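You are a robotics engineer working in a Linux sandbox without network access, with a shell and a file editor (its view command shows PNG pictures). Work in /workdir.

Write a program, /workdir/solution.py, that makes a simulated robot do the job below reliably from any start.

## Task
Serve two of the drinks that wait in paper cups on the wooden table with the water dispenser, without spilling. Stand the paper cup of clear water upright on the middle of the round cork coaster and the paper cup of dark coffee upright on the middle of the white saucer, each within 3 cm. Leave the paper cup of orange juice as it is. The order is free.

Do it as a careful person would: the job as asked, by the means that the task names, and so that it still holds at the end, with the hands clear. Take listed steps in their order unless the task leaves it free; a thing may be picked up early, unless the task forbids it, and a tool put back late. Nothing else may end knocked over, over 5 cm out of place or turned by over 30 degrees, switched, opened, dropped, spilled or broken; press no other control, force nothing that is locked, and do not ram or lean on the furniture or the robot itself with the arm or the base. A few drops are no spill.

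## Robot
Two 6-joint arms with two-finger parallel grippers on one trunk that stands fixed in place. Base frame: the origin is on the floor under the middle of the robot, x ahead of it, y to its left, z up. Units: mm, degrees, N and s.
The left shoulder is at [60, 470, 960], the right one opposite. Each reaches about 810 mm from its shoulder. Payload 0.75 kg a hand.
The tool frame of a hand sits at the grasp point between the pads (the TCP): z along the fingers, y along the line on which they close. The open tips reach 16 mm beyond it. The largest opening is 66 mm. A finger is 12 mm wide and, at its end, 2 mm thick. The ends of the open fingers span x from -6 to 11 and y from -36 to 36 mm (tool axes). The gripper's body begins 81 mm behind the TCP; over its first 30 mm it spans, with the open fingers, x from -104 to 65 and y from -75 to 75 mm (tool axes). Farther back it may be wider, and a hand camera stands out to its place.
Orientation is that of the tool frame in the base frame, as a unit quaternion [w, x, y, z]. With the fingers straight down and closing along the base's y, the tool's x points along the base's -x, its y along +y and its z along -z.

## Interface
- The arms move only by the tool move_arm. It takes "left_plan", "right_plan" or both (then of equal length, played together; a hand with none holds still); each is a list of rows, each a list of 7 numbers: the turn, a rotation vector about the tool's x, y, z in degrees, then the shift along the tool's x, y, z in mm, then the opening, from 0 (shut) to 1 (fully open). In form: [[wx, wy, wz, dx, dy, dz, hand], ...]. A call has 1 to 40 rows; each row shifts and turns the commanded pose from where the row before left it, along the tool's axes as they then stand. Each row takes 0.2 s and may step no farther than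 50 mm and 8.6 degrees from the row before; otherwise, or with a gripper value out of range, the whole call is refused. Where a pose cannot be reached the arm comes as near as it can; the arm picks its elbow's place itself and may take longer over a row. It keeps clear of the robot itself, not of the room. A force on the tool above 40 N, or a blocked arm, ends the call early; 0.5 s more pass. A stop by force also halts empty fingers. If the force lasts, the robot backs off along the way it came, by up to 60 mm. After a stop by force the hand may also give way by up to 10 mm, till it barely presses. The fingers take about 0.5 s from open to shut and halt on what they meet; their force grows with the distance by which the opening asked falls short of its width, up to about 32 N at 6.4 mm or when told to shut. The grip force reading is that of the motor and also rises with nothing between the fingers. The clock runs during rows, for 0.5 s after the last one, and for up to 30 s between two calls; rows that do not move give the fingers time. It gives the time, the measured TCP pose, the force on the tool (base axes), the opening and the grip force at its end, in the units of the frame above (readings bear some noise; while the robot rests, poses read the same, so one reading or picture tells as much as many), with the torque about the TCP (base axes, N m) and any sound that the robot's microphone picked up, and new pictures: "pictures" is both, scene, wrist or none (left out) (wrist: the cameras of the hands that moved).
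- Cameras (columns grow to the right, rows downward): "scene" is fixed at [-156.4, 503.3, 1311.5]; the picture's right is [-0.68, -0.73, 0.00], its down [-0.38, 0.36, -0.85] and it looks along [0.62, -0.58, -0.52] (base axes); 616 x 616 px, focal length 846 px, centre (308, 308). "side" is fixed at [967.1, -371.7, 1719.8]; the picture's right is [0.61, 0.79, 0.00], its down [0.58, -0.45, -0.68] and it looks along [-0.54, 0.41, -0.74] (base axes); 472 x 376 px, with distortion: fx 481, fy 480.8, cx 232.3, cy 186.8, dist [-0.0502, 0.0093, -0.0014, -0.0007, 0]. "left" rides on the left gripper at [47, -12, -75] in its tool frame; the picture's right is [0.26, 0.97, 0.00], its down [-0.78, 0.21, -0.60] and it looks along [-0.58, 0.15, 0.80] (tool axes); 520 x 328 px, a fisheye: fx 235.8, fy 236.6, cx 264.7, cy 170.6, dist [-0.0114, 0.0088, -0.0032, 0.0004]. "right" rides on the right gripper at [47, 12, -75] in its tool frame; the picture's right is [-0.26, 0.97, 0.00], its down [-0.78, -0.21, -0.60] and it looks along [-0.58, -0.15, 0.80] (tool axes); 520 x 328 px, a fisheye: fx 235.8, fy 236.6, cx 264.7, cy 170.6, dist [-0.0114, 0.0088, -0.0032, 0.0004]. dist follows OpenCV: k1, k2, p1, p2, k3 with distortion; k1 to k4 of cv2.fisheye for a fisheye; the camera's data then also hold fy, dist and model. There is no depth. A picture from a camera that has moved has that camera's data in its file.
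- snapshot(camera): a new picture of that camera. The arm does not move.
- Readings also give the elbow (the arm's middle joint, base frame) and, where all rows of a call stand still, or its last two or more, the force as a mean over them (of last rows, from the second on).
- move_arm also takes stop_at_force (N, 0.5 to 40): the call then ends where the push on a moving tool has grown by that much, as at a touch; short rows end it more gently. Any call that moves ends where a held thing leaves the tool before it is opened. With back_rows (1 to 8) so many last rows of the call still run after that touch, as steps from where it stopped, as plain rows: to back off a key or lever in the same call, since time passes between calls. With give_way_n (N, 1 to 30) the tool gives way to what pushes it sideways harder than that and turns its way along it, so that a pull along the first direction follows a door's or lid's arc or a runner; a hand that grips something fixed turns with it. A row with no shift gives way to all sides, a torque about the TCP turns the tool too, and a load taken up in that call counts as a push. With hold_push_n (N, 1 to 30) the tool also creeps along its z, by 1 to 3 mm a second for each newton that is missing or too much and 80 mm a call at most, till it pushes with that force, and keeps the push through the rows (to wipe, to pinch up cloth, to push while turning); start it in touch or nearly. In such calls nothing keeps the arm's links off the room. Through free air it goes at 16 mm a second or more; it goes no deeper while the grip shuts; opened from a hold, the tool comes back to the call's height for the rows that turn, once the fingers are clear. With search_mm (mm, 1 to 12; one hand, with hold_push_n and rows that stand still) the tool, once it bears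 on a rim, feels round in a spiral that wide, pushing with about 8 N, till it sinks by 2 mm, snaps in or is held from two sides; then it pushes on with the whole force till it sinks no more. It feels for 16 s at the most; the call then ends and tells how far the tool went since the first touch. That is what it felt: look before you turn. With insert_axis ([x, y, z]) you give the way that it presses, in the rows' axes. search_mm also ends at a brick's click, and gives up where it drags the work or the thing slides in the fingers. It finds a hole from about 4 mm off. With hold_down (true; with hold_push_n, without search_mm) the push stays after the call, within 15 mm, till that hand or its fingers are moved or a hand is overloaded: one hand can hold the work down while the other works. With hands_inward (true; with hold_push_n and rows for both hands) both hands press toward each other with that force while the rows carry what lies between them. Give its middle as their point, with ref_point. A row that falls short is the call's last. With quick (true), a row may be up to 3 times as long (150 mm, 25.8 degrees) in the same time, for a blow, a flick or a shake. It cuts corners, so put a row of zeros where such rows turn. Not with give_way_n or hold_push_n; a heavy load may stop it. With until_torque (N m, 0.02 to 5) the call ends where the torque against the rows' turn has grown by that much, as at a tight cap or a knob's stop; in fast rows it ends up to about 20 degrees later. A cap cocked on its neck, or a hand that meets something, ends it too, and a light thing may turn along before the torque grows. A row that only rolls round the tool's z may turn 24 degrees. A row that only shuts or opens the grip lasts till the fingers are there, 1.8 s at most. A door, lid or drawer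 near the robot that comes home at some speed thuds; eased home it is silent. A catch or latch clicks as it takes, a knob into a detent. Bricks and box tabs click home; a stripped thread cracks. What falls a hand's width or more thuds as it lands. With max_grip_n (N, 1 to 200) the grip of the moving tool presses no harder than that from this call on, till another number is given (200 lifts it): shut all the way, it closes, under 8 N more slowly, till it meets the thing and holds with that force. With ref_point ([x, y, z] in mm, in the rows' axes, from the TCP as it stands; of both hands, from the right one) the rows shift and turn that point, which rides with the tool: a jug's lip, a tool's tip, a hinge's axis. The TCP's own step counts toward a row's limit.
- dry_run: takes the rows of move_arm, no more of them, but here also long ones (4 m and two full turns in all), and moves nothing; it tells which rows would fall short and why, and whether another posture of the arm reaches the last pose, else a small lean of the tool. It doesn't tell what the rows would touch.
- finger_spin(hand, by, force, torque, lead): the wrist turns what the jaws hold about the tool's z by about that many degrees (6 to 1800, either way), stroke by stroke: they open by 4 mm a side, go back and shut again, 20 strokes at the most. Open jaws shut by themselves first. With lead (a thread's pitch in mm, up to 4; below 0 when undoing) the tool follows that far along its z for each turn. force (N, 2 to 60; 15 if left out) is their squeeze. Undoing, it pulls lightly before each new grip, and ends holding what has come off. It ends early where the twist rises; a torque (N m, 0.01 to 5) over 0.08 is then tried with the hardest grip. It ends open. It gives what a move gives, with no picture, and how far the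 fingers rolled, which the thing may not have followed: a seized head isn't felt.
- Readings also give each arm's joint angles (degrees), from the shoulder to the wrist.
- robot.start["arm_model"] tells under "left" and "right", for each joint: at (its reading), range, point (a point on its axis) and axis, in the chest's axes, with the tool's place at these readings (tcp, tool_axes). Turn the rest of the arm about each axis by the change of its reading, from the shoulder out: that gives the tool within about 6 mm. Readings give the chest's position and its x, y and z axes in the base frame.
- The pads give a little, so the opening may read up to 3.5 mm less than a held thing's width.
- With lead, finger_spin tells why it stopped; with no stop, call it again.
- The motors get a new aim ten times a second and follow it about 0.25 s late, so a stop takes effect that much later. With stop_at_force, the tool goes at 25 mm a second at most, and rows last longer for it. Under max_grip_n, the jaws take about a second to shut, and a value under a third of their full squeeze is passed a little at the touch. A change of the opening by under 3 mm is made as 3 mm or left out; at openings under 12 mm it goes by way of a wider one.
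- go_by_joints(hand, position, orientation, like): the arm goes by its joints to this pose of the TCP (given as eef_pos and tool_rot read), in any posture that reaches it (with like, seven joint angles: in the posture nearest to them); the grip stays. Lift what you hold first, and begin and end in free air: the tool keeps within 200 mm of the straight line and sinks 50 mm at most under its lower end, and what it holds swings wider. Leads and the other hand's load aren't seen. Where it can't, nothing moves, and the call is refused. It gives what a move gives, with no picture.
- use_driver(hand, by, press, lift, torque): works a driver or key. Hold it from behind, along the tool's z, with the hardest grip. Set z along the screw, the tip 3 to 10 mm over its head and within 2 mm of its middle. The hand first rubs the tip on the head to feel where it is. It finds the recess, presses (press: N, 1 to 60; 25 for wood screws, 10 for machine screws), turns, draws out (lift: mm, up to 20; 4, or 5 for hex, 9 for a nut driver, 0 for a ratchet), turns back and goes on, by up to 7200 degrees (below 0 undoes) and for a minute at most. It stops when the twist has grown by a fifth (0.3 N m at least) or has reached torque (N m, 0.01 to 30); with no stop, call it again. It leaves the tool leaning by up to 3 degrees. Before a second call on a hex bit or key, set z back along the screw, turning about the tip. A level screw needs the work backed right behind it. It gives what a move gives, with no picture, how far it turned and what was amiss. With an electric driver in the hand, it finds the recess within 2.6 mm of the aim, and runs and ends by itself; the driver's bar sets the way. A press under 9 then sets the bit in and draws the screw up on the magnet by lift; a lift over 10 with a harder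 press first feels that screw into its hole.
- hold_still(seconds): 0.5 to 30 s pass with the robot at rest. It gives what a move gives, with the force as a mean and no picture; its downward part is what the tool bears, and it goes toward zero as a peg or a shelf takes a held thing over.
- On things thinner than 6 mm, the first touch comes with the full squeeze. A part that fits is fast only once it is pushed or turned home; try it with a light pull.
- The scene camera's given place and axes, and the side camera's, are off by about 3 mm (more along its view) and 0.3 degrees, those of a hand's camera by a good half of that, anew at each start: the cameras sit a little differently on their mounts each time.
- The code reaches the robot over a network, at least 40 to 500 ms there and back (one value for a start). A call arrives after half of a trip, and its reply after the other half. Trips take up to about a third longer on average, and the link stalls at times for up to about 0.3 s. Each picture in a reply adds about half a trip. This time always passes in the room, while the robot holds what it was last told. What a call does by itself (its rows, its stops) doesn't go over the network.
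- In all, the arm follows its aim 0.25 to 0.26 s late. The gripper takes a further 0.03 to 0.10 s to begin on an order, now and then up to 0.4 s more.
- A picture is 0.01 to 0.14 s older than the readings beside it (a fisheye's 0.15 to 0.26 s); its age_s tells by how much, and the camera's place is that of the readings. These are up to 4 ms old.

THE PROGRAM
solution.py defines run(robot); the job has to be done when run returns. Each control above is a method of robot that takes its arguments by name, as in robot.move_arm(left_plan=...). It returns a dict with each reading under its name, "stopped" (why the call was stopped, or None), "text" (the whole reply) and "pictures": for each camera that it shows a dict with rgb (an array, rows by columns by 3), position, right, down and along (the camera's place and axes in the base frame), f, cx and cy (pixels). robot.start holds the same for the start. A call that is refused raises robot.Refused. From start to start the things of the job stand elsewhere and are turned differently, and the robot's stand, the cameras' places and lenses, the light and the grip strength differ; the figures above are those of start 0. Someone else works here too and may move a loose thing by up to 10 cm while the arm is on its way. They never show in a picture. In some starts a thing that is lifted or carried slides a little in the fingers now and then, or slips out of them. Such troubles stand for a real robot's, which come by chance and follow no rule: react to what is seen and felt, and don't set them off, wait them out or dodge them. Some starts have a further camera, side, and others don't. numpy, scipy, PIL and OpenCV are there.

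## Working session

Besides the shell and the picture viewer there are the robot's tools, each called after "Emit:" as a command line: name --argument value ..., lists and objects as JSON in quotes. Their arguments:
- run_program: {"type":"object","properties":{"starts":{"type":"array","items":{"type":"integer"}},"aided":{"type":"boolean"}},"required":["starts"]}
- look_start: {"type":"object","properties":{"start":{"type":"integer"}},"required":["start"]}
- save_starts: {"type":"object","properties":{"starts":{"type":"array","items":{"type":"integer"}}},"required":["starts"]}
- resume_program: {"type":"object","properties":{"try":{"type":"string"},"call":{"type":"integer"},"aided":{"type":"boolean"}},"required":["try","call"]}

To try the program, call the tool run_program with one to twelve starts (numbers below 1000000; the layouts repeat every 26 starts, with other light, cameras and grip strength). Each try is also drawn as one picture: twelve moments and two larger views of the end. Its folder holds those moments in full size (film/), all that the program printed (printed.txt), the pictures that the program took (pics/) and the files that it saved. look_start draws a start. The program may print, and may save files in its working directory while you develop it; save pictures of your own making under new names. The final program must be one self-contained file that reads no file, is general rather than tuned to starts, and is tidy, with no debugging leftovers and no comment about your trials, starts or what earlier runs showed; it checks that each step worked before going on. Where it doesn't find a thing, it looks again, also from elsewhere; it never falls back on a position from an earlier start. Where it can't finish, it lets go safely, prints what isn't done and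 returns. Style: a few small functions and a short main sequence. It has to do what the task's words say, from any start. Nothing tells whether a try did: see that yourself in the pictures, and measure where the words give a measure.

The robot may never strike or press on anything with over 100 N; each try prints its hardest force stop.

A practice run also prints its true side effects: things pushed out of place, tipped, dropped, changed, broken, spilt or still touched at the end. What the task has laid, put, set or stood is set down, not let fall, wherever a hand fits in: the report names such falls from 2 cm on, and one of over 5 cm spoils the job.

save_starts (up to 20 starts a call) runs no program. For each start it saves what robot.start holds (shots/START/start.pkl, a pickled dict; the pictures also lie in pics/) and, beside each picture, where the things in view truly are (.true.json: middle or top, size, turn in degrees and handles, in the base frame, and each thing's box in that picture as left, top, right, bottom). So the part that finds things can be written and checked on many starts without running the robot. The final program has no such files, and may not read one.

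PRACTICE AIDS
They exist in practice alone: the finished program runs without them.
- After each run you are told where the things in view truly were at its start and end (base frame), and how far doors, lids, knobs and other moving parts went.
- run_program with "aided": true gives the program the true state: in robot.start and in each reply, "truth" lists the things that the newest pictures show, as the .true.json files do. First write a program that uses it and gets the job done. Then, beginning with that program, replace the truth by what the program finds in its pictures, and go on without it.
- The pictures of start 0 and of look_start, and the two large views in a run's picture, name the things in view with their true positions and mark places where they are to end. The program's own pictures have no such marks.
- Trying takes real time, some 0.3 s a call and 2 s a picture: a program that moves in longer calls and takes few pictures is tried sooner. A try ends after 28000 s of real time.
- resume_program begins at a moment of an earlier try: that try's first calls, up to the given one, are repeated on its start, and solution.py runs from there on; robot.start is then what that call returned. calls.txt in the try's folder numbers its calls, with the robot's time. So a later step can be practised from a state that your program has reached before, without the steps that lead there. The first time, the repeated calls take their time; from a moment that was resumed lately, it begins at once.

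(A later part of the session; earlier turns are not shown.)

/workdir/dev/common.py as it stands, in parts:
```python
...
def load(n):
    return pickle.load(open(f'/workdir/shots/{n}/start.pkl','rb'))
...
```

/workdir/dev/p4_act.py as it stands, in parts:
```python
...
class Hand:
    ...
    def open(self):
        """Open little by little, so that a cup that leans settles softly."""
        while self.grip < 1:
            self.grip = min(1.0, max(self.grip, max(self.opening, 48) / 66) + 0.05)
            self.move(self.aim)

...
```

```bash
cd /workdir; python dev/digest.py runs/022_*; for s in 41 26; do echo == $s; grep -n "grasp rel" runs/022_start$s/log.txt; sed -n '/grasp rel/,$p' runs/022_start$s/log.txt | grep -v "look\|saucer \[" | head -44 | cut -c1-190; done
```

```text
== runs/022_start26 Not done: can't find the coffee.
   PLAN [coffee, left, 39, [296.1, 150.7], water, left, 39, [469. , -16.8]]
      disc 0.44 seen-guess [ 3.3 6.5 -0.8]
     fits [0.76, 0.77, 0.73, 0.81, 0.74, 0.52, 0.63] match min 0.66 slid [-6.0, -7.7, -12.8, -11.8] open [54] tilt 83
== runs/022_start36 The coffee is on the saucer. | The water is on the coaster.
   PLAN [coffee, left, 34, [570., 300.], water, left, 34, [510.3, -8.5], coffee, left, 34, [418.7, 150.4]]
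     fits [0.81, 0.75, 0.84, 0.87, 0.76, 0.49, 0.66] match min 0.97 slid [-0.0] open [52] tilt 2
   PLAN [water, left, 34, [510.2, -8.6], coffee, left, 34, [418.6, 150.3]]
      disc 0.34 seen-guess [ 13.3 16.2 -13.4]
     fits [0.74, 0.72, 0.82, 0.77, 0.7, 0.66, 0.72] match min 0.89 slid [0.3, -0.5] open [52] tilt 9
   PLAN [coffee, left, 34, [418.4, 150.5]]
      disc 0.38 seen-guess [ 8.6 3.4 -1.7]
     fits [0.79, 0.78, 0.87, 0.78, 0.71, 0.62, 0.63] match min 0.94 slid [0.2] open [52] tilt 3
   PLAN []
== runs/022_start37 The coffee is on the saucer. | The water is on the coaster.
   PLAN [coffee, left, 34, [375.3, 160.1], water, left, 39, [570., 40.], water, right, 34, [591.6, -60.7]]
      disc 0.42 seen-guess [ 1.2 -1.9 2.1]
     fits [0.78, 0.75, 0.74, 0.82, 0.68, 0.5, 0.68] match min 0.95 slid [0.0] open [53] tilt 1
   PLAN [water, left, 39, [570., 40.], water, right, 34, [591.6, -60.7]]
     fits [0.7, 0.72, 0.66, 0.77, 0.69, 0.57, 0.47] match min 0.95 slid [0.2] open [51] tilt 2
   PLAN [water, right, 34, [592. , -61.3]]
      disc 0.25 seen-guess [ 6.8 -6.1 -4.4]
     fits [0.75, 0.78, 0.77, 0.86, 0.71, 0.58, 0.58] match min 0.97 slid [0.1] open [53] tilt 3
   PLAN []
== runs/022_start38 The coffee is on the saucer. | The water is on the coaster.
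   PLAN [water, left, 44, [570., 40.], coffee, left, 34, [440.6, 114.5], water, right, 34, [582. , -98.6]]
     fits [0.81, 0.79, 0.76, 0.65, 0.74, 0.62, 0.59] match min 0.93 slid [0.1] open [54] tilt 3
   PLAN [coffee, left, 34, [440.3, 114.7], water, right, 34, [581.8, -98.5]]
      disc 0.44 seen-guess [ 5.3 0.1 -0.2]
     fits [0.8, 0.78, 0.84, 0.87, 0.75, 0.51, 0.68] match min 0.95 slid [0.2] open [53] tilt 2
   PLAN [water, right, 34, [581.9, -98.5]]
      disc 0.32 seen-guess [ 4.8 1.4 -4.9]
     fits [0.67, 0.68, 0.66, 0.81, 0.72, 0.62, 0.63] match min 0.96 slid [0.1] open [53] tilt 3
   PLAN []
== runs/022_start41 Not done: can't find the coffee.
   PLAN [coffee, left, 34, [375.9, 62.9], water, left, 39, [550., 40.], water, right, 34, [484.5, -43.3]]
      disc 0.32 seen-guess [ 2. 3.6 -1.6]
     fits [0.77, 0.72, 0.8, 0.83, 0.7, 0.48, 0.6] match min 0.75 slid [-9.1, -10.1, -9.5] open [54, 55] tilt 83
== runs/022_start43 The coffee is on the saucer. | The water is on the coaster.
   PLAN [coffee, left, 34, [327.3, 115.6], water, left, 34, [550., 40.], water, right, 34, [ 537.5, -101.3]]
      disc 0.39 seen-guess [-5.2 5.4 1. ]
     fits [0.78, 0.68, 0.84, 0.88, 0.71, 0.52, 0.6] match min 0.92 slid [-0.0, 0.5] open [53] tilt 2
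   PLAN [water, left, 34, [550., 40.], water, right, 34, [ 537.6, -101.3]]
     fits [0.78, 0.75, 0.9, 0.68, 0.63, 0.65, 0.6] match min 0.95 slid [0.4, 0.1, -2.5, -3.2] open [52] tilt 4
   PLAN [water, right, 34, [ 537.7, -101.2]]
      disc 0.29 seen-guess [-2.9 2. 0.2]
     fits [0.67, 0.68, 0.68, 0.77, 0.62, 0.58, 0.6] match min 0.92 slid [-4.0, -8.6] open [52] tilt 13
   PLAN []
== 41
32:  grasp rel [-4.4  0.1 46.9]
  grasp rel [-4.4  0.1 46.9]
#29 t43.5 L 18 rows d [0. 0. 0.] at [472.4 198.  794.1] open 56.5 1.8 F [ 3.4 -2.1 -2.2] j456 [ -0.3 -26.4  -0.1]  
        TRUE paper cup [481.0, 203.0, 790.0] tilt 0
#30 t45.4 L 6 rows d [0. 0. 0.] at [472.4 198.1 794.4] open 53.8 4.2 F [ 1.8 -0.8 -1.7] j456 [ -0.1 -26.4  -0.3]  
#31  error [ 6.3 -7.9 -4. ]
#32 t49.1 L 11 rows d [-35.9   0.3 -25.5] at [472.3 198.1 833.7] open 54.6 4.0 F [  5.9  -3.3 -11.8] j456 [ -0.1 -19.3  -0.3]  
        TRUE paper cup [481.0, 202.0, 821.0] tilt 3
#33        TRUE paper cup [480.0, 202.0, 820.0] tilt 3
  slip match 0.90 slide -9.12 swing -2.5 below [7.98, -1.36, -57.28] open 54.6 place [477.3 202.6 780.5]
#34 t51.2 L 5 rows d [-9.7  0.2 -9.7] at [472. 197. 849.] open 54.0 3.7 F [  8.8  -5.3 -11.6] j456 [ -1.  -17.    0.5]  
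        TRUE paper cup [480.0, 200.0, 836.0] tilt 3
#35  slip match 0.89 slide -9.28 swing -3.0 below [8.53, -1.36, -57.36] open 54.0 place [477.5 201.2 795.7]
#36 t56.3 L 20 rows d [ -0.2 -86.2  -0.3] at [418.8 134.3 848.5] open 53.5 3.9 F [  1.2   0.9 -10.4] j456 [  0.8 -17.1  -0.8]  
        TRUE paper cup [427.0, 136.0, 835.0] tilt 3
#37  slip match 0.83 slide -10.07 swing -3.6 below [9.18, -1.36, -58.05] open 53.5 place [425.4 137.1 794.5]
#40 t63.3 L 20 rows d [-12.5 -87.3  16.8] at [369.   60.6 859.5] open 53.5 3.9 F [-7.9 11.9  2.1] j456 [  0.6 -14.6  -0.9]  
        TRUE paper cup [377.0, 60.0, 846.0] tilt 4
#41  slip match 0.75 slide -10.11 swing -3.7 below [9.3, -1.36, -58.08] open 53.5 place [376.   62.1 805.5]
#44        TRUE paper cup [378.0, 59.0, 847.0] tilt 4
  slip match 0.75 slide -10.15 swing -3.9 below [9.47, -1.36, -58.09] open 53.5 place [376.1  62.  805.5]
  disc 0.32 seen-guess [ 2.   3.6 -1.6]
  nudge 0.0
#46 t67.3 L 3 rows d [ 0.5  4.1 -0.7] at [370.   60.1 860. ] open 53.5 3.6 F [-4.4  3.2  1.8] j456 [ -1.3 -14.5   0.6]  
#47  slip match 0.75 slide -10.04 swing -3.6 below [9.11, -1.36, -58.03] open 53.5 place [374.   59.6 806. ]
#48 t69.9 L 8 rows d [23.3  3.5 14.9] at [373.6  61.  836.7] open 53.5 4.2 F [ 2.  -5.4  5.4] j456 [ -0.2 -19.1  -0.1]  
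        TRUE paper cup [382.0, 61.0, 823.0] tilt 5 | folding chair [425.0, -224.0, 356.0] tilt 0
#49  slip match 0.77 slide -9.93 swing -3.3 below [8.83, -1.36, -57.97] open 53.5 place [377.5  60.7 782.8]
#50 t72.0 L 5 rows d [12.7  0.1  5.8] at [372.3  63.4 823.7] open 53.5 4.8 F [ 2.4 -4.2  4.3] j456 [ -0.1 -21.6  -0.2]  
        TRUE paper cup [381.0, 63.0, 810.0] tilt 5
#51  slip match 0.79 slide -9.52 swing -1.8 below [7.32, -1.36, -57.77] open 53.5 place [375.2  64.3 770. ]
#52 t74.0 L 3 rows d [0. 0. 0.] at [372.1  63.4 823.3] open 57.8 3.0 F [-0.7  2.3  0.2] j456 [  0.2 -21.5  -0.6]  
        TRUE paper cup [384.0, 59.0, 797.0] tilt 1
#53 t75.3 L 3 rows d [0. 0. 0.] at [371.6  63.2 823.2] open 61.3 1.4 F [-0.3 -1.8  0.6] j456 [ -0.4 -21.5   0.2]  
        TRUE paper cup [384.0, 59.0, 796.0] tilt 0
#54 t76.6 L 3 rows d [0. 0. 0.] at [371.8  63.4 823.2] open 64.7 0.6 F [ 1.3  0.6 -0.2] j456 [ -0.2 -21.5  -0.2]  
#55 t77.9 L 3 rows d [0. 0. 0.] at [371.8  63.4 823.2] open 64.7 1.2 F [ 0.8 -0.2 -0.6] j456 [ -0.2 -21.5  -0.2]  
#56 t79.4 L 4 rows d [-8.1  0.  -5.8] at [370.7  65.8 819.9] open 64.5 0.4 F [ 4.3 -8.1 -8.3] j456 [  0.  -20.5  -0.3]  
        TRUE paper cup [385.0, 60.0, 796.0] tilt 0
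#57 t83.5 L 17 rows d [   3.4   -0.  -123.1] at [311.4 144.1 895.8] open 64.5 0.1 F [  6.5 -10.5  -7.5] j456 [ -0.2 -16.   -0.1]  
#58 t85.0 L 4 rows d [-35.9   0.2 -25.7] at [308.  147.5 933.7] open 64.5 0.1 F [ -2.2   1.2 -11.2] j456 [-0.9 -5.5  0.5]  
        TRUE paper cup [321.0, 164.0, 779.0] tilt 83
#59 t87.2 L 0 rows d [0. 0. 0.] at [420.  404.7 974.2] open 64.5 0.1 F [-12.8   1.3  -5.8] j456 [-0.2 63.2  0.1]  
#65 t92.8 L 0 rows d [0. 0. 0.] at [447.2 249.3 973.5] open 64.5 0.0 F [-15.1   8.6  -4.6] j456 [ 0.1 67.8 -0.2]  
#69 t97.0 L 0 rows d [0. 0. 0.] at [393.5  75.9 971.8] open 64.5 0.1 F [-13.2  16.7  -5.7] j456 [ 0.  74.8  0. ]  
== 26
30:  grasp rel [-6.4 -1.8 47.7]
  grasp rel [-6.4 -1.8 47.7]
#28 t46.5 L 18 rows d [0. 0. 0.] at [436.  215.1 797.4] open 51.5 4.3 F [ 8.  -5.5 -1.5] j456 [  0.5 -23.9  -1.2]  
        TRUE paper cup [439.0, 210.0, 790.0] tilt 0
#29 t48.7 L 6 rows d [0. 0. 0.] at [435.7 215.3 797.4] open 51.5 4.1 F [ 6.1 -4.5 -2.1] j456 [  0.4 -23.9  -1.2]  
#30        TRUE paper cup [439.0, 211.0, 790.0] tilt 0
  error [ 4.7  5.8 -1.3]
#31 t52.4 L 11 rows d [-33.7   0.6 -28.3] at [435.1 216.1 839.1] open 53.8 2.8 F [  7.   -3.8 -12.1] j456 [  1.  -15.8  -1.9]  
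        TRUE paper cup [439.0, 211.0, 826.0] tilt 2
#32  slip match 0.91 slide -5.99 swing -2.8 below [9.79, 2.58, -54.29] open 53.8 place [437.5 210.6 786.1]
#33 t54.8 L 4 rows d [-5.  -0.3 -6.3] at [434.4 216.4 845.6] open 53.8 3.1 F [  7.7  -4.  -11.9] j456 [  1.7 -14.6  -2.5]  
        TRUE paper cup [438.0, 211.0, 833.0] tilt 2
#34  slip match 0.90 slide -5.99 swing -2.8 below [9.78, 2.58, -54.29] open 53.8 place [436.7 210.9 792.6]
#35 t60.0 L 18 rows d [ 22.1 -68.3 -27.7] at [364.8 184.8 849.1] open 53.8 3.3 F [  5.6  -6.4 -13.4] j456 [ -0.3 -17.4  -0.6]  
        TRUE paper cup [368.0, 179.0, 835.0] tilt 3
#36  slip match 0.76 slide -7.70 swing -3.1 below [10.24, 2.58, -55.93] open 53.8 place [366.6 178.7 794.5]
#39 t67.5 L 18 rows d [ 15.3 -72.  -19.7] at [296.  157.1 850.8] open 54.1 3.8 F [  9.5  -8.6 -10.5] j456 [ -0.2 -19.4  -0.6]  
        TRUE paper cup [297.0, 151.0, 833.0] tilt 5
#40        TRUE paper cup [297.0, 151.0, 832.0] tilt 5
  slip match 0.67 slide -12.84 swing -4.8 below [12.33, 2.58, -60.72] open 54.1 place [298.  149.1 791.4]
#43  slip match 0.66 slide -12.83 swing -4.9 below [12.38, 2.58, -60.7] open 54.1 place [298.  149.  791.4]
  disc 0.44 seen-guess [ 3.3  6.5 -0.8]
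        TRUE paper cup [296.0, 151.0, 832.0] tilt 5
  nudge 0.0
#45 t73.7 L 4 rows d [ 1.6  5.9 -1.8] at [297.8 160.5 850.9] open 54.1 3.6 F [  6.1 -11.5 -10.5] j456 [ -0.9 -19.5  -0.2]  
        TRUE paper cup [299.0, 154.0, 832.0] tilt 5
#46        TRUE paper cup [299.0, 154.0, 833.0] tilt 5
  slip match 0.67 slide -12.88 swing -4.9 below [12.4, 2.58, -60.75] open 54.1 place [294.8 148.5 791.5]
#47 t76.5 L 6 rows d [15.   2.1 11.6] at [301.4 161.1 843.1] open 54.1 3.7 F [ 1.6 -2.8  6.4] j456 [  0.1 -23.8  -1.1]  
        TRUE paper cup [303.0, 155.0, 825.0] tilt 6
#48  slip match 0.68 slide -12.83 swing -4.8 below [12.29, 2.58, -60.72] open 54.1 place [298.4 149.2 783.7]
#49 t79.2 L 5 rows d [12.4 -1.2  7.4] at [299.3 163.3 828.6] open 54.1 3.7 F [ 2.6 -2.3  6.6] j456 [  0.5 -27.7  -1.4]  
        TRUE paper cup [301.0, 157.0, 810.0] tilt 6
#50  slip match 0.70 slide -12.97 swing -4.5 below [11.92, 2.58, -60.94] open 54.1 place [296.  151.7 769. ]
#51 t81.6 L 4 rows d [ 3.4 -0.7  4.3] at [298.1 164.  822. ] open 53.8 3.4 F [0.9 2.3 7.5] j456 [  0.6 -28.6  -1.4]  
        TRUE paper cup [300.0, 158.0, 804.0] tilt 6
#52  slip match 0.71 slide -12.84 swing -4.1 below [11.49, 2.58, -60.89] open 53.8 place [294.6 152.7 762.4]
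#53 t83.8 L 3 rows d [ 0.5 -0.1  4.1] at [297.5 164.6 816.8] open 54.1 3.2 F [-5.8  8.3  6.9] j456 [  0.6 -29.3  -1.5]  
        TRUE paper cup [299.0, 158.0, 798.0] tilt 5
#54  slip match 0.73 slide -12.99 swing -3.7 below [11.14, 2.58, -61.1] open 54.1 place [293.7 153.6 757. ]
#55 t86.2 L 3 rows d [-0.3 -0.   5. ] at [300.6 160.5 814.8] open 54.1 3.4 F [-3.2  8.5  7.9] j456 [  0.8 -29.6  -1.5]  
        TRUE paper cup [301.0, 155.0, 796.0] tilt 1
#56  slip match 0.72 slide -11.82 swing 1.4 below [5.67, 2.58, -60.69] open 54.1 place [293.5 153.8 755.4]
#57 t89.2 L 3 rows d [0. 0. 0.] at [301.  160.3 814.6] open 57.4 2.0 F [0.5 0.6 0.3] j456 [  1.1 -29.6  -1.9]  
        TRUE paper cup [301.0, 155.0, 796.0] tilt 0
```

View /workdir/runs/022_start41/film.png

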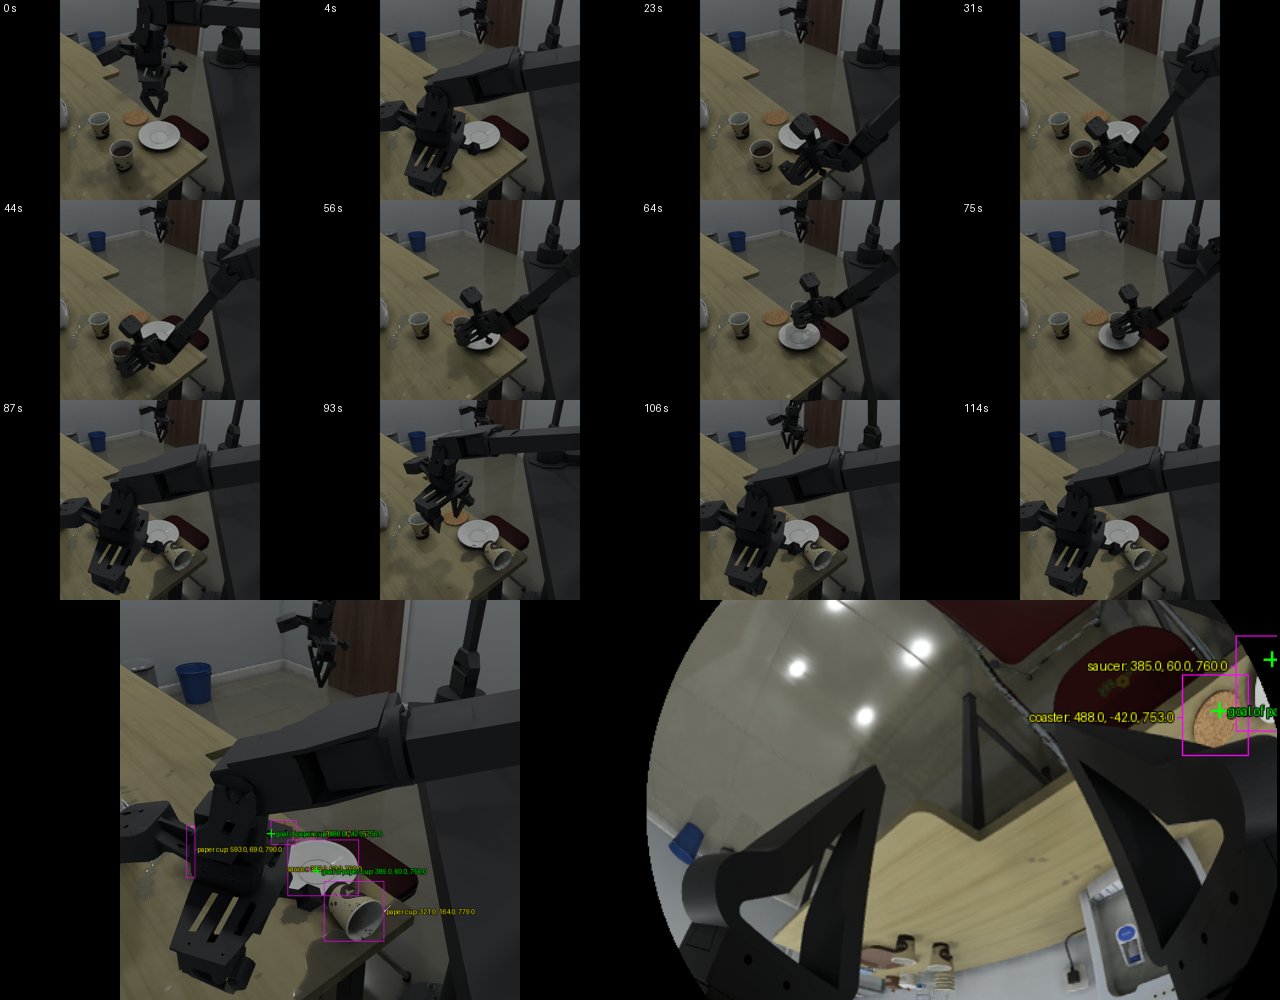

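```bash
cd /workdir; tac runs/022_start43/log.txt | sed '/grasp rel/q' | tac | grep -v "look\|saucer \[" | head -50 | cut -c1-170; echo ======; awk '/grasp rel/{n++} n==2' runs/022_start36/log.txt | grep -v "saucer \[" | head -52 | cut -c1-170
```

```text
  grasp rel [-2.4 -1.  47.5]
#149 t229.0 R 18 rows d [0. 0. 0.] at [563.   32.1 799.4] open 54.9 2.5 F [-2.3 -0.5 -7.2] j456 [-0.7 11.6  1. ]  
        TRUE paper cup [561.0, 38.0, 791.0] tilt 3
#150 t231.0 R 6 rows d [0. 0. 0.] at [563.   32.3 800. ] open 52.9 3.1 F [ 4.2  3.3 -6.8] j456 [ 0.8 11.7 -0.3]  
        TRUE paper cup [561.0, 38.0, 792.0] tilt 3
#151  error [  5.2 -10.5  -1.1]
#152 t233.9 R 9 rows d [-25.5   0.4 -17.6] at [563.2  33.  822. ] open 52.1 4.6 F [  2.2   3.  -10.7] j456 [ 1.2 14.9 -0.6]  
        TRUE paper cup [560.0, 38.0, 811.0] tilt 10
#153  slip match 0.96 slide -4.01 swing -6.6 below [7.66, 2.23, -54.62] open 52.1 place [555.9  43.7 768.5]
#154 t236.2 R 5 rows d [ -6.4  -0.2 -12.7] at [561.8  31.2 840.3] open 52.1 3.2 F [18.7 19.1 -9.5] j456 [ 1.2 15.  -0.6]  
        TRUE paper cup [558.0, 36.0, 830.0] tilt 10
#155  slip match 0.95 slide -4.00 swing -7.3 below [8.34, 2.23, -54.51] open 52.1 place [555.   42.4 786.9]
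#156 t241.2 R 18 rows d [ 33.1 -47.2 -48. ] at [549.6 -41.9 846. ] open 52.1 3.0 F [16.6 15.1 -8.4] j456 [ 2.7  4.3 -2. ]  
        TRUE paper cup [546.0, -37.0, 836.0] tilt 10
#157  slip match 0.94 slide -3.99 swing -7.4 below [8.49, 2.23, -54.48] open 52.1 place [543.7 -30.2 792.6]
#160 t248.1 R 17 rows d [ 28.1 -52.2 -40.9] at [ 543.6 -113.7  852.2] open 52.1 4.2 F [15.  10.1 -8.9] j456 [ 0.2 -2.8  0.4]  
        TRUE paper cup [541.0, -109.0, 842.0] tilt 11
#161  slip match 0.93 slide -4.05 swing -7.7 below [8.78, 2.23, -54.48] open 52.1 place [ 538.9 -101.3  798.8]
#164  slip match 0.93 slide -4.04 swing -7.7 below [8.72, 2.23, -54.48] open 52.1 place [ 538.9 -101.4  798.8]
  disc 0.29 seen-guess [-2.9  2.   0.2]
  nudge 0.0
#166 t253.5 R 3 rows d [ 0.4  3.  -0.6] at [ 542.9 -113.4  853.5] open 52.1 3.7 F [15.   9.4 -8.1] j456 [ 5.3 -3.  -4.6]  
        TRUE paper cup [540.0, -109.0, 843.0] tilt 11
#167  slip match 0.93 slide -4.03 swing -7.7 below [8.73, 2.23, -54.47] open 52.1 place [ 539.4 -102.7  800.2]
#168 t256.2 R 7 rows d [19.9  2.1 13.6] at [ 543.9 -109.2  853.7] open 52.1 3.9 F [ 2.  -0.3  4.3] j456 [ 1.3 -5.8 -0.5]  
        TRUE paper cup [541.0, -103.0, 843.0] tilt 13
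#169  slip match 0.93 slide -4.04 swing -7.7 below [8.73, 2.23, -54.48] open 52.1 place [540.3 -98.5 800.3]
#170 t259.0 R 7 rows d [21.9 -0.7 10.9] at [ 540.2 -111.7  829.1] open 52.1 4.3 F [1.3 0.1 4. ] j456 [ 0.1 -9.6  0.5]  
        TRUE paper cup [537.0, -106.0, 818.0] tilt 13
#171  slip match 0.96 slide -4.03 swing -6.6 below [7.73, 2.23, -54.62] open 52.1 place [ 535.8 -101.6  775.6]
#172 t261.1 R 4 rows d [ 6.6 -0.8  6.9] at [ 539.  -112.5  817.6] open 52.1 3.9 F [-7.2 -3.7  4.9] j456 [ -0.3 -10.5   0.8]  
        TRUE paper cup [534.0, -108.0, 804.0] tilt 13
#173  slip match 0.92 slide -8.57 swing -3.4 below [4.86, 2.23, -59.51] open 52.1 place [ 532.3 -104.1  759.2]
#174 t263.3 R 4 rows d [-1.1 -0.8  6.8] at [ 543.5 -109.4  814.1] open 52.1 4.3 F [-13.8  -8.7   3.4] j456 [ -0.6 -10.5   1. ]  
        TRUE paper cup [539.0, -105.0, 800.0] tilt 13
#175  slip match 0.93 slide -8.62 swing -4.2 below [5.7, 2.23, -59.49] open 52.1 place [ 537.5 -100.5  755.7]
#176 t265.2 R 3 rows d [ 2.5 -0.6  1.6] at [ 544.4 -109.3  813.9] open 52.1 3.3 F [-11.2  -6.3   6.7] j456 [ -0.8 -10.5   1.2]  
        TRUE paper cup [540.0, -105.0, 800.0] tilt 13
#177  slip match 0.93 slide -8.59 swing -3.7 below [5.25, 2.23, -59.5] open 52.1 place [ 538.  -100.7  755.5]
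#178 t267.1 R 3 rows d [ 2.7 -0.2  1.3] at [ 545.7 -108.4  813.7] open 52.1 3.7 F [-7.7 -3.9  7. ] j456 [ -1.  -11.    1.4]  
        TRUE paper cup [540.0, -104.0, 800.0] tilt 12
#179  slip match 0.93 slide -8.87 swing -2.5 below [4.02, 2.23, -59.87] open 52.1 place [ 538.4 -100.5  755. ]
#180 t269.1 R 3 rows d [ 2.9 -0.1  1.1] at [ 546.4 -108.4  813.4] open 52.1 3.4 F [-6.4 -2.7  8.2] j456 [ -1.2 -11.4   1.5]  
        TRUE paper cup [540.0, -104.0, 800.0] tilt 11
#181  slip match 0.93 slide -8.96 swing -1.5 below [2.9, 2.23, -60.02] open 52.1 place [ 538.2 -101.2  754.5]
#182 t271.9 R 3 rows d [0. 0. 0.] at [ 546.5 -108.2  813.4] open 56.0 3.0 F [-2.5 -1.2  0. ] j456 [ -1.8 -11.4   2.1]  
        TRUE paper cup [550.0, -98.0, 796.0] tilt 0 | coaster [543.0, -101.0, 753.0] tilt 0
#183 t273.3 R 3 rows d [0. 0. 0.] at [ 546.4 -108.1  813.4] open 59.4 0.9 F [ 2.4  2.6 -0.3] j456 [ -2.3 -11.4   2.6]  
#184 t274.7 R 3 rows d [0. 0. 0.] at [ 546.3 -108.1  813.3] open 62.6 1.2 F [2.6 1.7 0. ] j456 [ -2.8 -11.4   3.1]  
        TRUE paper cup [549.0, -98.0, 796.0] tilt 0
======
  grasp rel [-2.4  1.7 46.6]
#87 t116.2 L 18 rows d [0. 0. 0.] at [590.3 125.6 790.2] open 56.3 1.3 F [ 0.6 -0.5 -3.2] j456 [-2.3 -1.3 -2.4]  
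        TRUE paper cup [595.0, 131.0, 790.0] tilt 0
#88 t118.2 L 6 rows d [0. 0. 0.] at [591.2 126.  791.2] open 53.1 3.0 F [ 3.9 -3.1 -9.4] j456 [-1.4 -1.4 -3.4]  
        TRUE paper cup [595.0, 131.0, 791.0] tilt 1
#89  error [ 1.6 -4.7 -9.4]
#90 t120.8 L 9 rows d [-24.6   2.  -18.8] at [593.4 127.2 816.3] open 51.8 4.2 F [  8.9  -5.1 -12.7] j456 [ 2.   2.  -6.7]  
        TRUE paper cup [595.0, 129.0, 816.0] tilt 1
#91  slip match 0.96 slide 0.29 swing -1.1 below [1.15, -3.06, -50.27] open 51.8 place [593.9 128.9 775.4]
#92 t122.6 L 4 rows d [-3.3 -1.9 -5.1] at [592.6 125.8 824.5] open 51.8 3.9 F [ 16.2 -11.  -11.7] j456 [-3.1  2.4 -1.4]  
        TRUE paper cup [593.0, 125.0, 824.0] tilt 2
#93  slip match 0.94 slide 0.40 swing -1.5 below [1.45, -3.06, -50.15] open 51.8 place [593.4 127.3 783.7]
#94 t127.3 L 19 rows d [ -9.4 -79.4   3.9] at [547.9  61.  830.2] open 51.9 4.0 F [-6.9  6.5 -6.7] j456 [-1.   3.1 -3.7]  
        TRUE paper cup [549.0, 58.0, 829.0] tilt 7
#95  slip match 0.92 slide -0.53 swing -7.4 below [6.71, -3.06, -50.65] open 51.9 place [552.9  59.  788.9]
  look side:#97        TRUE paper cup [549.0, 58.0, 830.0] tilt 7
#98 t134.1 L 19 rows d [-15.3 -77.6  11.8] at [508.7  -8.  847.8] open 51.9 3.9 F [-15.   16.    1.4] j456 [ 1.3  5.4 -6. ]  
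        TRUE paper cup [509.0, -12.0, 847.0] tilt 9
#99  slip match 0.89 slide -0.46 swing -7.7 below [6.98, -3.06, -50.55] open 51.9 place [513.6 -10.8 806.6]
  look side:#101        TRUE paper cup [509.0, -13.0, 847.0] tilt 9
#102  slip match 0.89 slide -0.47 swing -7.7 below [7.01, -3.06, -50.56] open 51.9 place [513.6 -10.8 806.6]
  disc 0.34 seen-guess [ 13.3  16.2 -13.4]
  nudge 0.0
#104 t138.6 L 6 rows d [-1.5 15.4  3.5] at [520.2  -3.1 846.6] open 51.9 3.7 F [-16.   15.1   1.9] j456 [-0.4  6.6 -4.2]  
        TRUE paper cup [521.0, -7.0, 846.0] tilt 8
#105  slip match 0.90 slide -0.50 swing -7.6 below [6.95, -3.06, -50.59] open 51.9 place [507.7 -11.1 805.4]
#106 t141.2 L 8 rows d [21.8  1.7 16.6] at [522.1  -1.7 820.3] open 51.9 3.8 F [-10.3  10.7   5. ] j456 [ 0.6  3.7 -5.3]  
        TRUE paper cup [523.0, -5.0, 820.0] tilt 8
#107  slip match 0.94 slide -0.65 swing -7.0 below [6.4, -3.06, -50.81] open 51.9 place [509.2  -9.3 778.9]
#108 t143.2 L 5 rows d [8.8 0.3 7.1] at [522.7  -0.9 808.7] open 51.9 3.8 F [-10.6   9.6   4.7] j456 [-0.5  2.5 -4.3]  
        TRUE paper cup [524.0, -4.0, 808.0] tilt 8
#109  slip match 0.96 slide -0.85 swing -6.3 below [5.78, -3.06, -51.09] open 51.9 place [509.4  -8.1 767. ]
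#110 t144.8 L 3 rows d [ 2.6 -0.2  3.4] at [522.7  -0.7 803.7] open 51.9 3.9 F [-13.8  13.1   5.9] j456 [-0.4  2.2 -4.4]  
        TRUE paper cup [524.0, -4.0, 803.0] tilt 8
#111  slip match 0.96 slide -0.86 swing -6.2 below [5.76, -3.06, -51.1] open 51.9 place [509.4  -7.9 762. ]
#112 t146.4 L 3 rows d [0. 0. 0.] at [524.   -1.6 805.2] open 56.0 2.9 F [-13.1  11.6   4.9] j456 [ 2.   2.2 -6.7]  
        TRUE paper cup [533.0, -11.0, 796.0] tilt 0
#113 t147.8 L 3 rows d [0. 0. 0.] at [524.3  -2.1 805.7] open 59.4 1.8 F [-7.   5.1  4.1] j456 [ 3.7  2.1 -8.2]  
#114 t149.0 L 3 rows d [0. 0. 0.] at [524.8  -1.9 805.7] open 62.6 0.3 F [-10.7   8.5   3.5] j456 [ 4.5  2.1 -9.2]  
#115 t150.3 L 3 rows d [0. 0. 0.] at [524.7  -2.1 805.7] open 65.7 0.2 F [-3.9  3.2  3.4] j456 [ 4.6  2.1 -9.3]  
#116 t151.7 L 4 rows d [-7.9  0.6 -6.1] at [523.9  -0.  803.2] open 65.7 0.0 F [-1.2  1.4 -2.9] j456 [ 4.6  3.  -9.5]  
#117 t156.4 L 20 rows d [   8.8   -0.7 -154.2] at [438.3  88.5 892.7] open 65.7 0.1 F [ 12.7 -11.8  -7.8] j456 [-3.  -2.3 -1.7]  
#118 t157.8 L 4 rows d [-27.9   2.2 -21.3] at [436.7  91.1 922.5] open 65.7 0.1 F [ -0.9   1.6 -11.4] j456 [ 2.   3.7 -6.6]  
#119 t159.8 L 0 rows d [0. 0. 0.] at [422.8 404.9 965.4] open 65.7 0.1 F [ 4.5 -2.6 -7.8] j456 [ 0.1 62.9 -0.3]  
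PLAN [Move(cup='coffee', hand='left', pitch=34.0, to=array([418.4, 150.5]))]
#122 t165.2 L 17 rows d [ -4.7 -55.8  37.6] at [434.1 346.9 950.6] open 65.7 0.2 F [2.1 0.1 8.5] j456 [-1.4 -7.8  1.2]  
#123 t167.9 L 10 rows d [56.3 -0.  38. ] at [434.7 345.3 882. ] open 65.7 0.0 F [ 3.9 -2.8  8.6] j456 [ -0.1 -25.5  -0.1]  
#126  cup fit 0.79 foot-tcp [ 153.   -14.4 -140.5] lean [ 3.8 -4. ]
#127 t172.8 L 10 rows d [  0.3 -11.1  61.5] at [473.1 321.5 842. ] open 65.7 0.0 F [-12.7   5.1   4. ] j456 [  0.1 -23.3  -4.9]  
#128  cup fit 0.78 foot-tcp [ 107.9    1.4 -100.2] lean [ 3.6 -3.5]
#129 t175.3 L 7 rows d [-8.3  2.  41.1] at [509.  308.5 822.3] open 65.7 0.0 F [-12.    3.8   5.4] j456 [ -0.2 -22.4  -4.6]  
#132  cup fit 0.87 foot-tcp [ 67.8   4.6 -80.4] lean [ 4.8 -4.1]
```

```bash
cd /workdir; ls runs/022_start43/film; cat > dev/t_pic.py <<'E'
import pickle,sys,cv2,numpy as np
C=pickle.load(open(sys.argv[1]+'/log.pkl','rb')); cam=sys.argv[2]; out=[]
for n in map(int,sys.argv[3:]):
    while cam not in C[n][2].get('pictures',{}): n+=1
    im=(255*(C[n][2]['pictures'][cam]['rgb'][:,:,::-1]/255.)**0.6).astype(np.uint8).copy(); cv2.putText(im,str(n),(5,20),0,0.7,(0,0,255),2); out.append(im)
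k=3 if len(out)>4 else 2
while len(out)%k: out.append(0*out[0])
cv2.imwrite('/workdir/view/m.png',np.vstack([np.hstack(out[i:i+k]) for i in range(0,len(out),k)]))
E
python dev/t_pic.py runs/022_start43 right 151 153 161 171 173 181; python - <<'E'
import pickle
C=pickle.load(open('/workdir/runs/022_start43/log.pkl','rb'))
for i,c in enumerate(C):
    t=c[2].get('text','')
    for l in t.split('\n'):
        if any(w in l for w in('heard','sound','micro','splash')): print(i,l[:200])
print([ (t['name'],{k:v for k,v in t.items() if k not in('name','box')}) for t in C[-1][2]['truth']])
E
```

```text
00_0s.png
01_19s.png
02_43s.png
03_64s.png
04_85s.png
05_107s.png
06_125s.png
07_153s.png
08_187s.png
09_216s.png
10_249s.png
11_288s.png
[('paper cup', {'centre': [549.0, -98.0, 796.0], 'size': [70.0, 70.0, 80.0], 'yaw': -1.0, 'tilt': 0, 'foot_top_z': [756.0, 836.0]}), ('coaster', {'top': [543.0, -101.0, 756.0], 'size': [80.0, 80.0], 'yaw': 120.0}), ('paper cup', {'centre': [337.0, 110.0, 796.0], 'size': [70.0, 70.0, 80.0], 'yaw': 167.0, 'tilt': 0, 'foot_top_z': [756.0, 836.0]}), ('saucer', {'top': [338.0, 115.0, 756.0], 'size': [70.0, 70.0], 'yaw': -45.0}), ('paper cup', {'centre': [593.0, 412.0, 790.0], 'size': [70.0, 70.0, 80.0], 'yaw': -45.0, 'tilt': 0, 'foot_top_z': [750.0, 830.0]}), ('saucer', {'centre': [338.0, 115.0, 760.0], 'size': [150.0, 148.0, 20.0], 'yaw': -45.0, 'tilt': 0, 'foot_top_z': [750.0, 770.0]}), ('coaster', {'centre': [543.0, -101.0, 753.0], 'size': [100.0, 100.0, 6.0], 'yaw': 120.0, 'tilt': 0, 'foot_top_z': [750.0, 756.0]})]
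```

View /workdir/view/m.png

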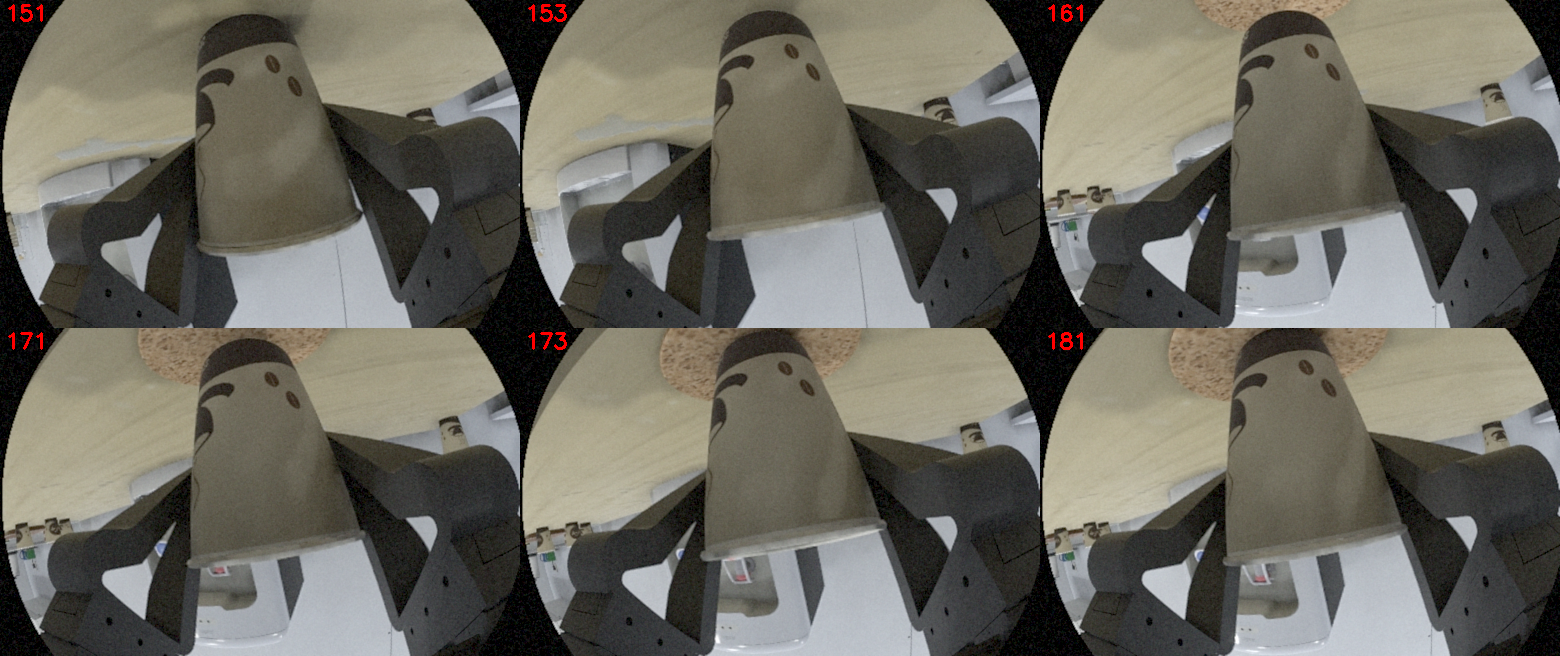

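View /workdir/runs/022_start43/film.png

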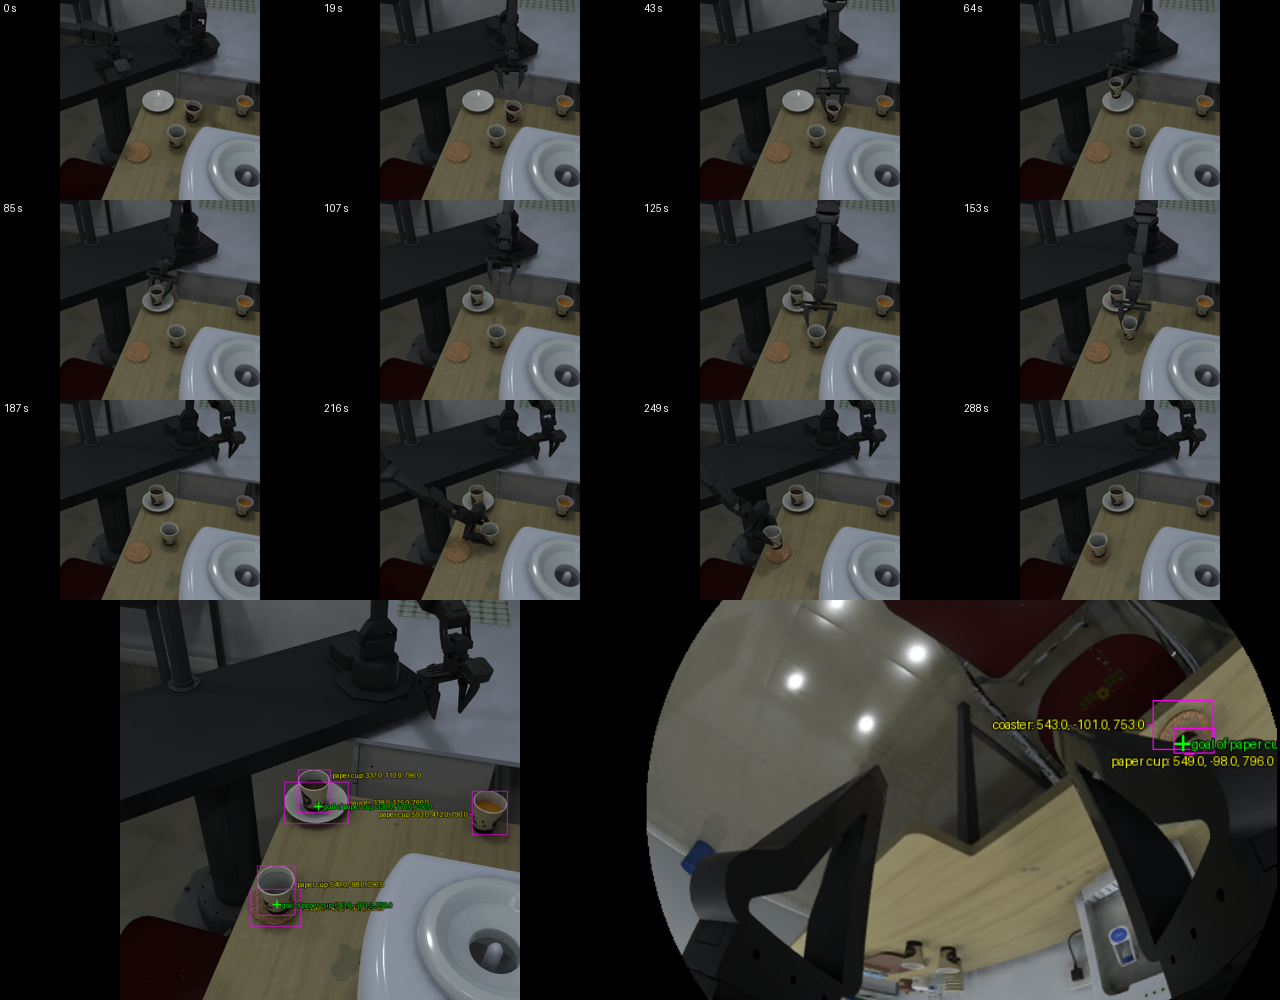

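```bash
cd /workdir; sed -n 176,186p runs/022_start43/calls.txt | cut -c1-140; cat > solution.py <<'E'
def run(robot):
    import numpy as np
    def show(tag):
        r=robot.snapshot(camera='right'); t=min([t for t in r['truth'] if t['name']=='paper cup'],key=lambda t:abs(t['centre'][1]+100)); print(tag,t['centre'],t['tilt'])
    show('start')
    for g in (4.5,3.5,2.5,2,1.5,1):
        r=robot.move_arm(right_plan=[[0]*7]*5,max_grip_n=g); show('%s open %s f %s'%(g,r['right_opening'],r['right_finger_force']))
E
```

```text
176 265.2 s move_arm
177 265.4 s snapshot
178 267.1 s move_arm
179 267.4 s snapshot
180 269.1 s move_arm
181 269.3 s snapshot
182 271.9 s move_arm
183 273.3 s move_arm
184 274.7 s move_arm
185 276.1 s move_arm
186 277.7 s move_arm
```

Emit:
resume_program --try "022_start43" --call 181 --aided true

```text
start 43: the program ran to its end; ended at 283 s after 13 calls; force stops 0; side effects: cup is still touched; cup does not stay where it was left; picture: runs/023_start43/film.png
truly, at the start (base frame, mm): paper cup middle [584.0, 57.0, 790.0], turned 10.0 degrees; coaster top [543.0, -100.0, 756.0], turned 120.0 degrees; paper cup middle [503.0, 196.0, 790.0], turned -172.0 degrees; saucer top [338.0, 115.0, 756.0], turned -45.0 degrees; saucer middle [338.0, 115.0, 760.0], turned -45.0 degrees; coaster middle [543.0, -100.0, 753.0], turned 120.0 degrees; paper cup middle [593.0, 412.0, 790.0], turned -45.0 degrees
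truly, at the end (base frame, mm): paper cup middle [540.0, -106.0, 799.0], turned 0.0 degrees; coaster top [542.0, -102.0, 756.0], turned 120.0 degrees; paper cup middle [337.0, 110.0, 796.0], turned 167.0 degrees; saucer top [338.0, 115.0, 756.0], turned -45.0 degrees; coaster middle [542.0, -102.0, 753.0], turned 120.0 degrees; paper cup middle [593.0, 412.0, 790.0], turned -45.0 degrees; saucer middle [338.0, 115.0, 760.0], turned -45.0 degrees; hot tap lever middle [833.0, -65.0, 913.0], turned to -0.0 degrees (shut 0.0, open 13.0); drip grille middle [869.0, -96.0, 776.0], turned -45.0 degrees; drip tray middle [869.0, -96.0, 767.0], turned -45.0 degrees; folding chair middle [460.0, -260.0, 356.0], turned -45.0 degrees; cold tap lever middle [900.0, -131.0, 913.0], turned to -0.0 degrees (shut 0.0, open 13.0); water dispenser middle [946.0, -18.0, 933.0], turned -45.0 degrees
truly, parts that move: hot tap lever turns from 0 (shut) to 13 (open) degrees: -0 at the start, -0 to -0 on the way, -0 at the end; cold tap lever turns from 0 (shut) to 13 (open) degrees: -0 at the start, -0 to -0 on the way, -0 at the end
start [541.0, -104.0, 800.0] 11
4.5 open 52.1 f 3.7 [541.0, -105.0, 800.0] 11
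3.5 open 52.1 f 3.5 [541.0, -105.0, 799.0] 10
2.5 open 52.1 f 3.8 [540.0, -105.0, 799.0] 10
2 open 51.9 f 3.1 [540.0, -105.0, 799.0] 9
1.5 open 51.9 f 3.7 [540.0, -106.0, 799.0] 9
1 open 52.4 f 3.7 [541.0, -106.0, 799.0] 9
```

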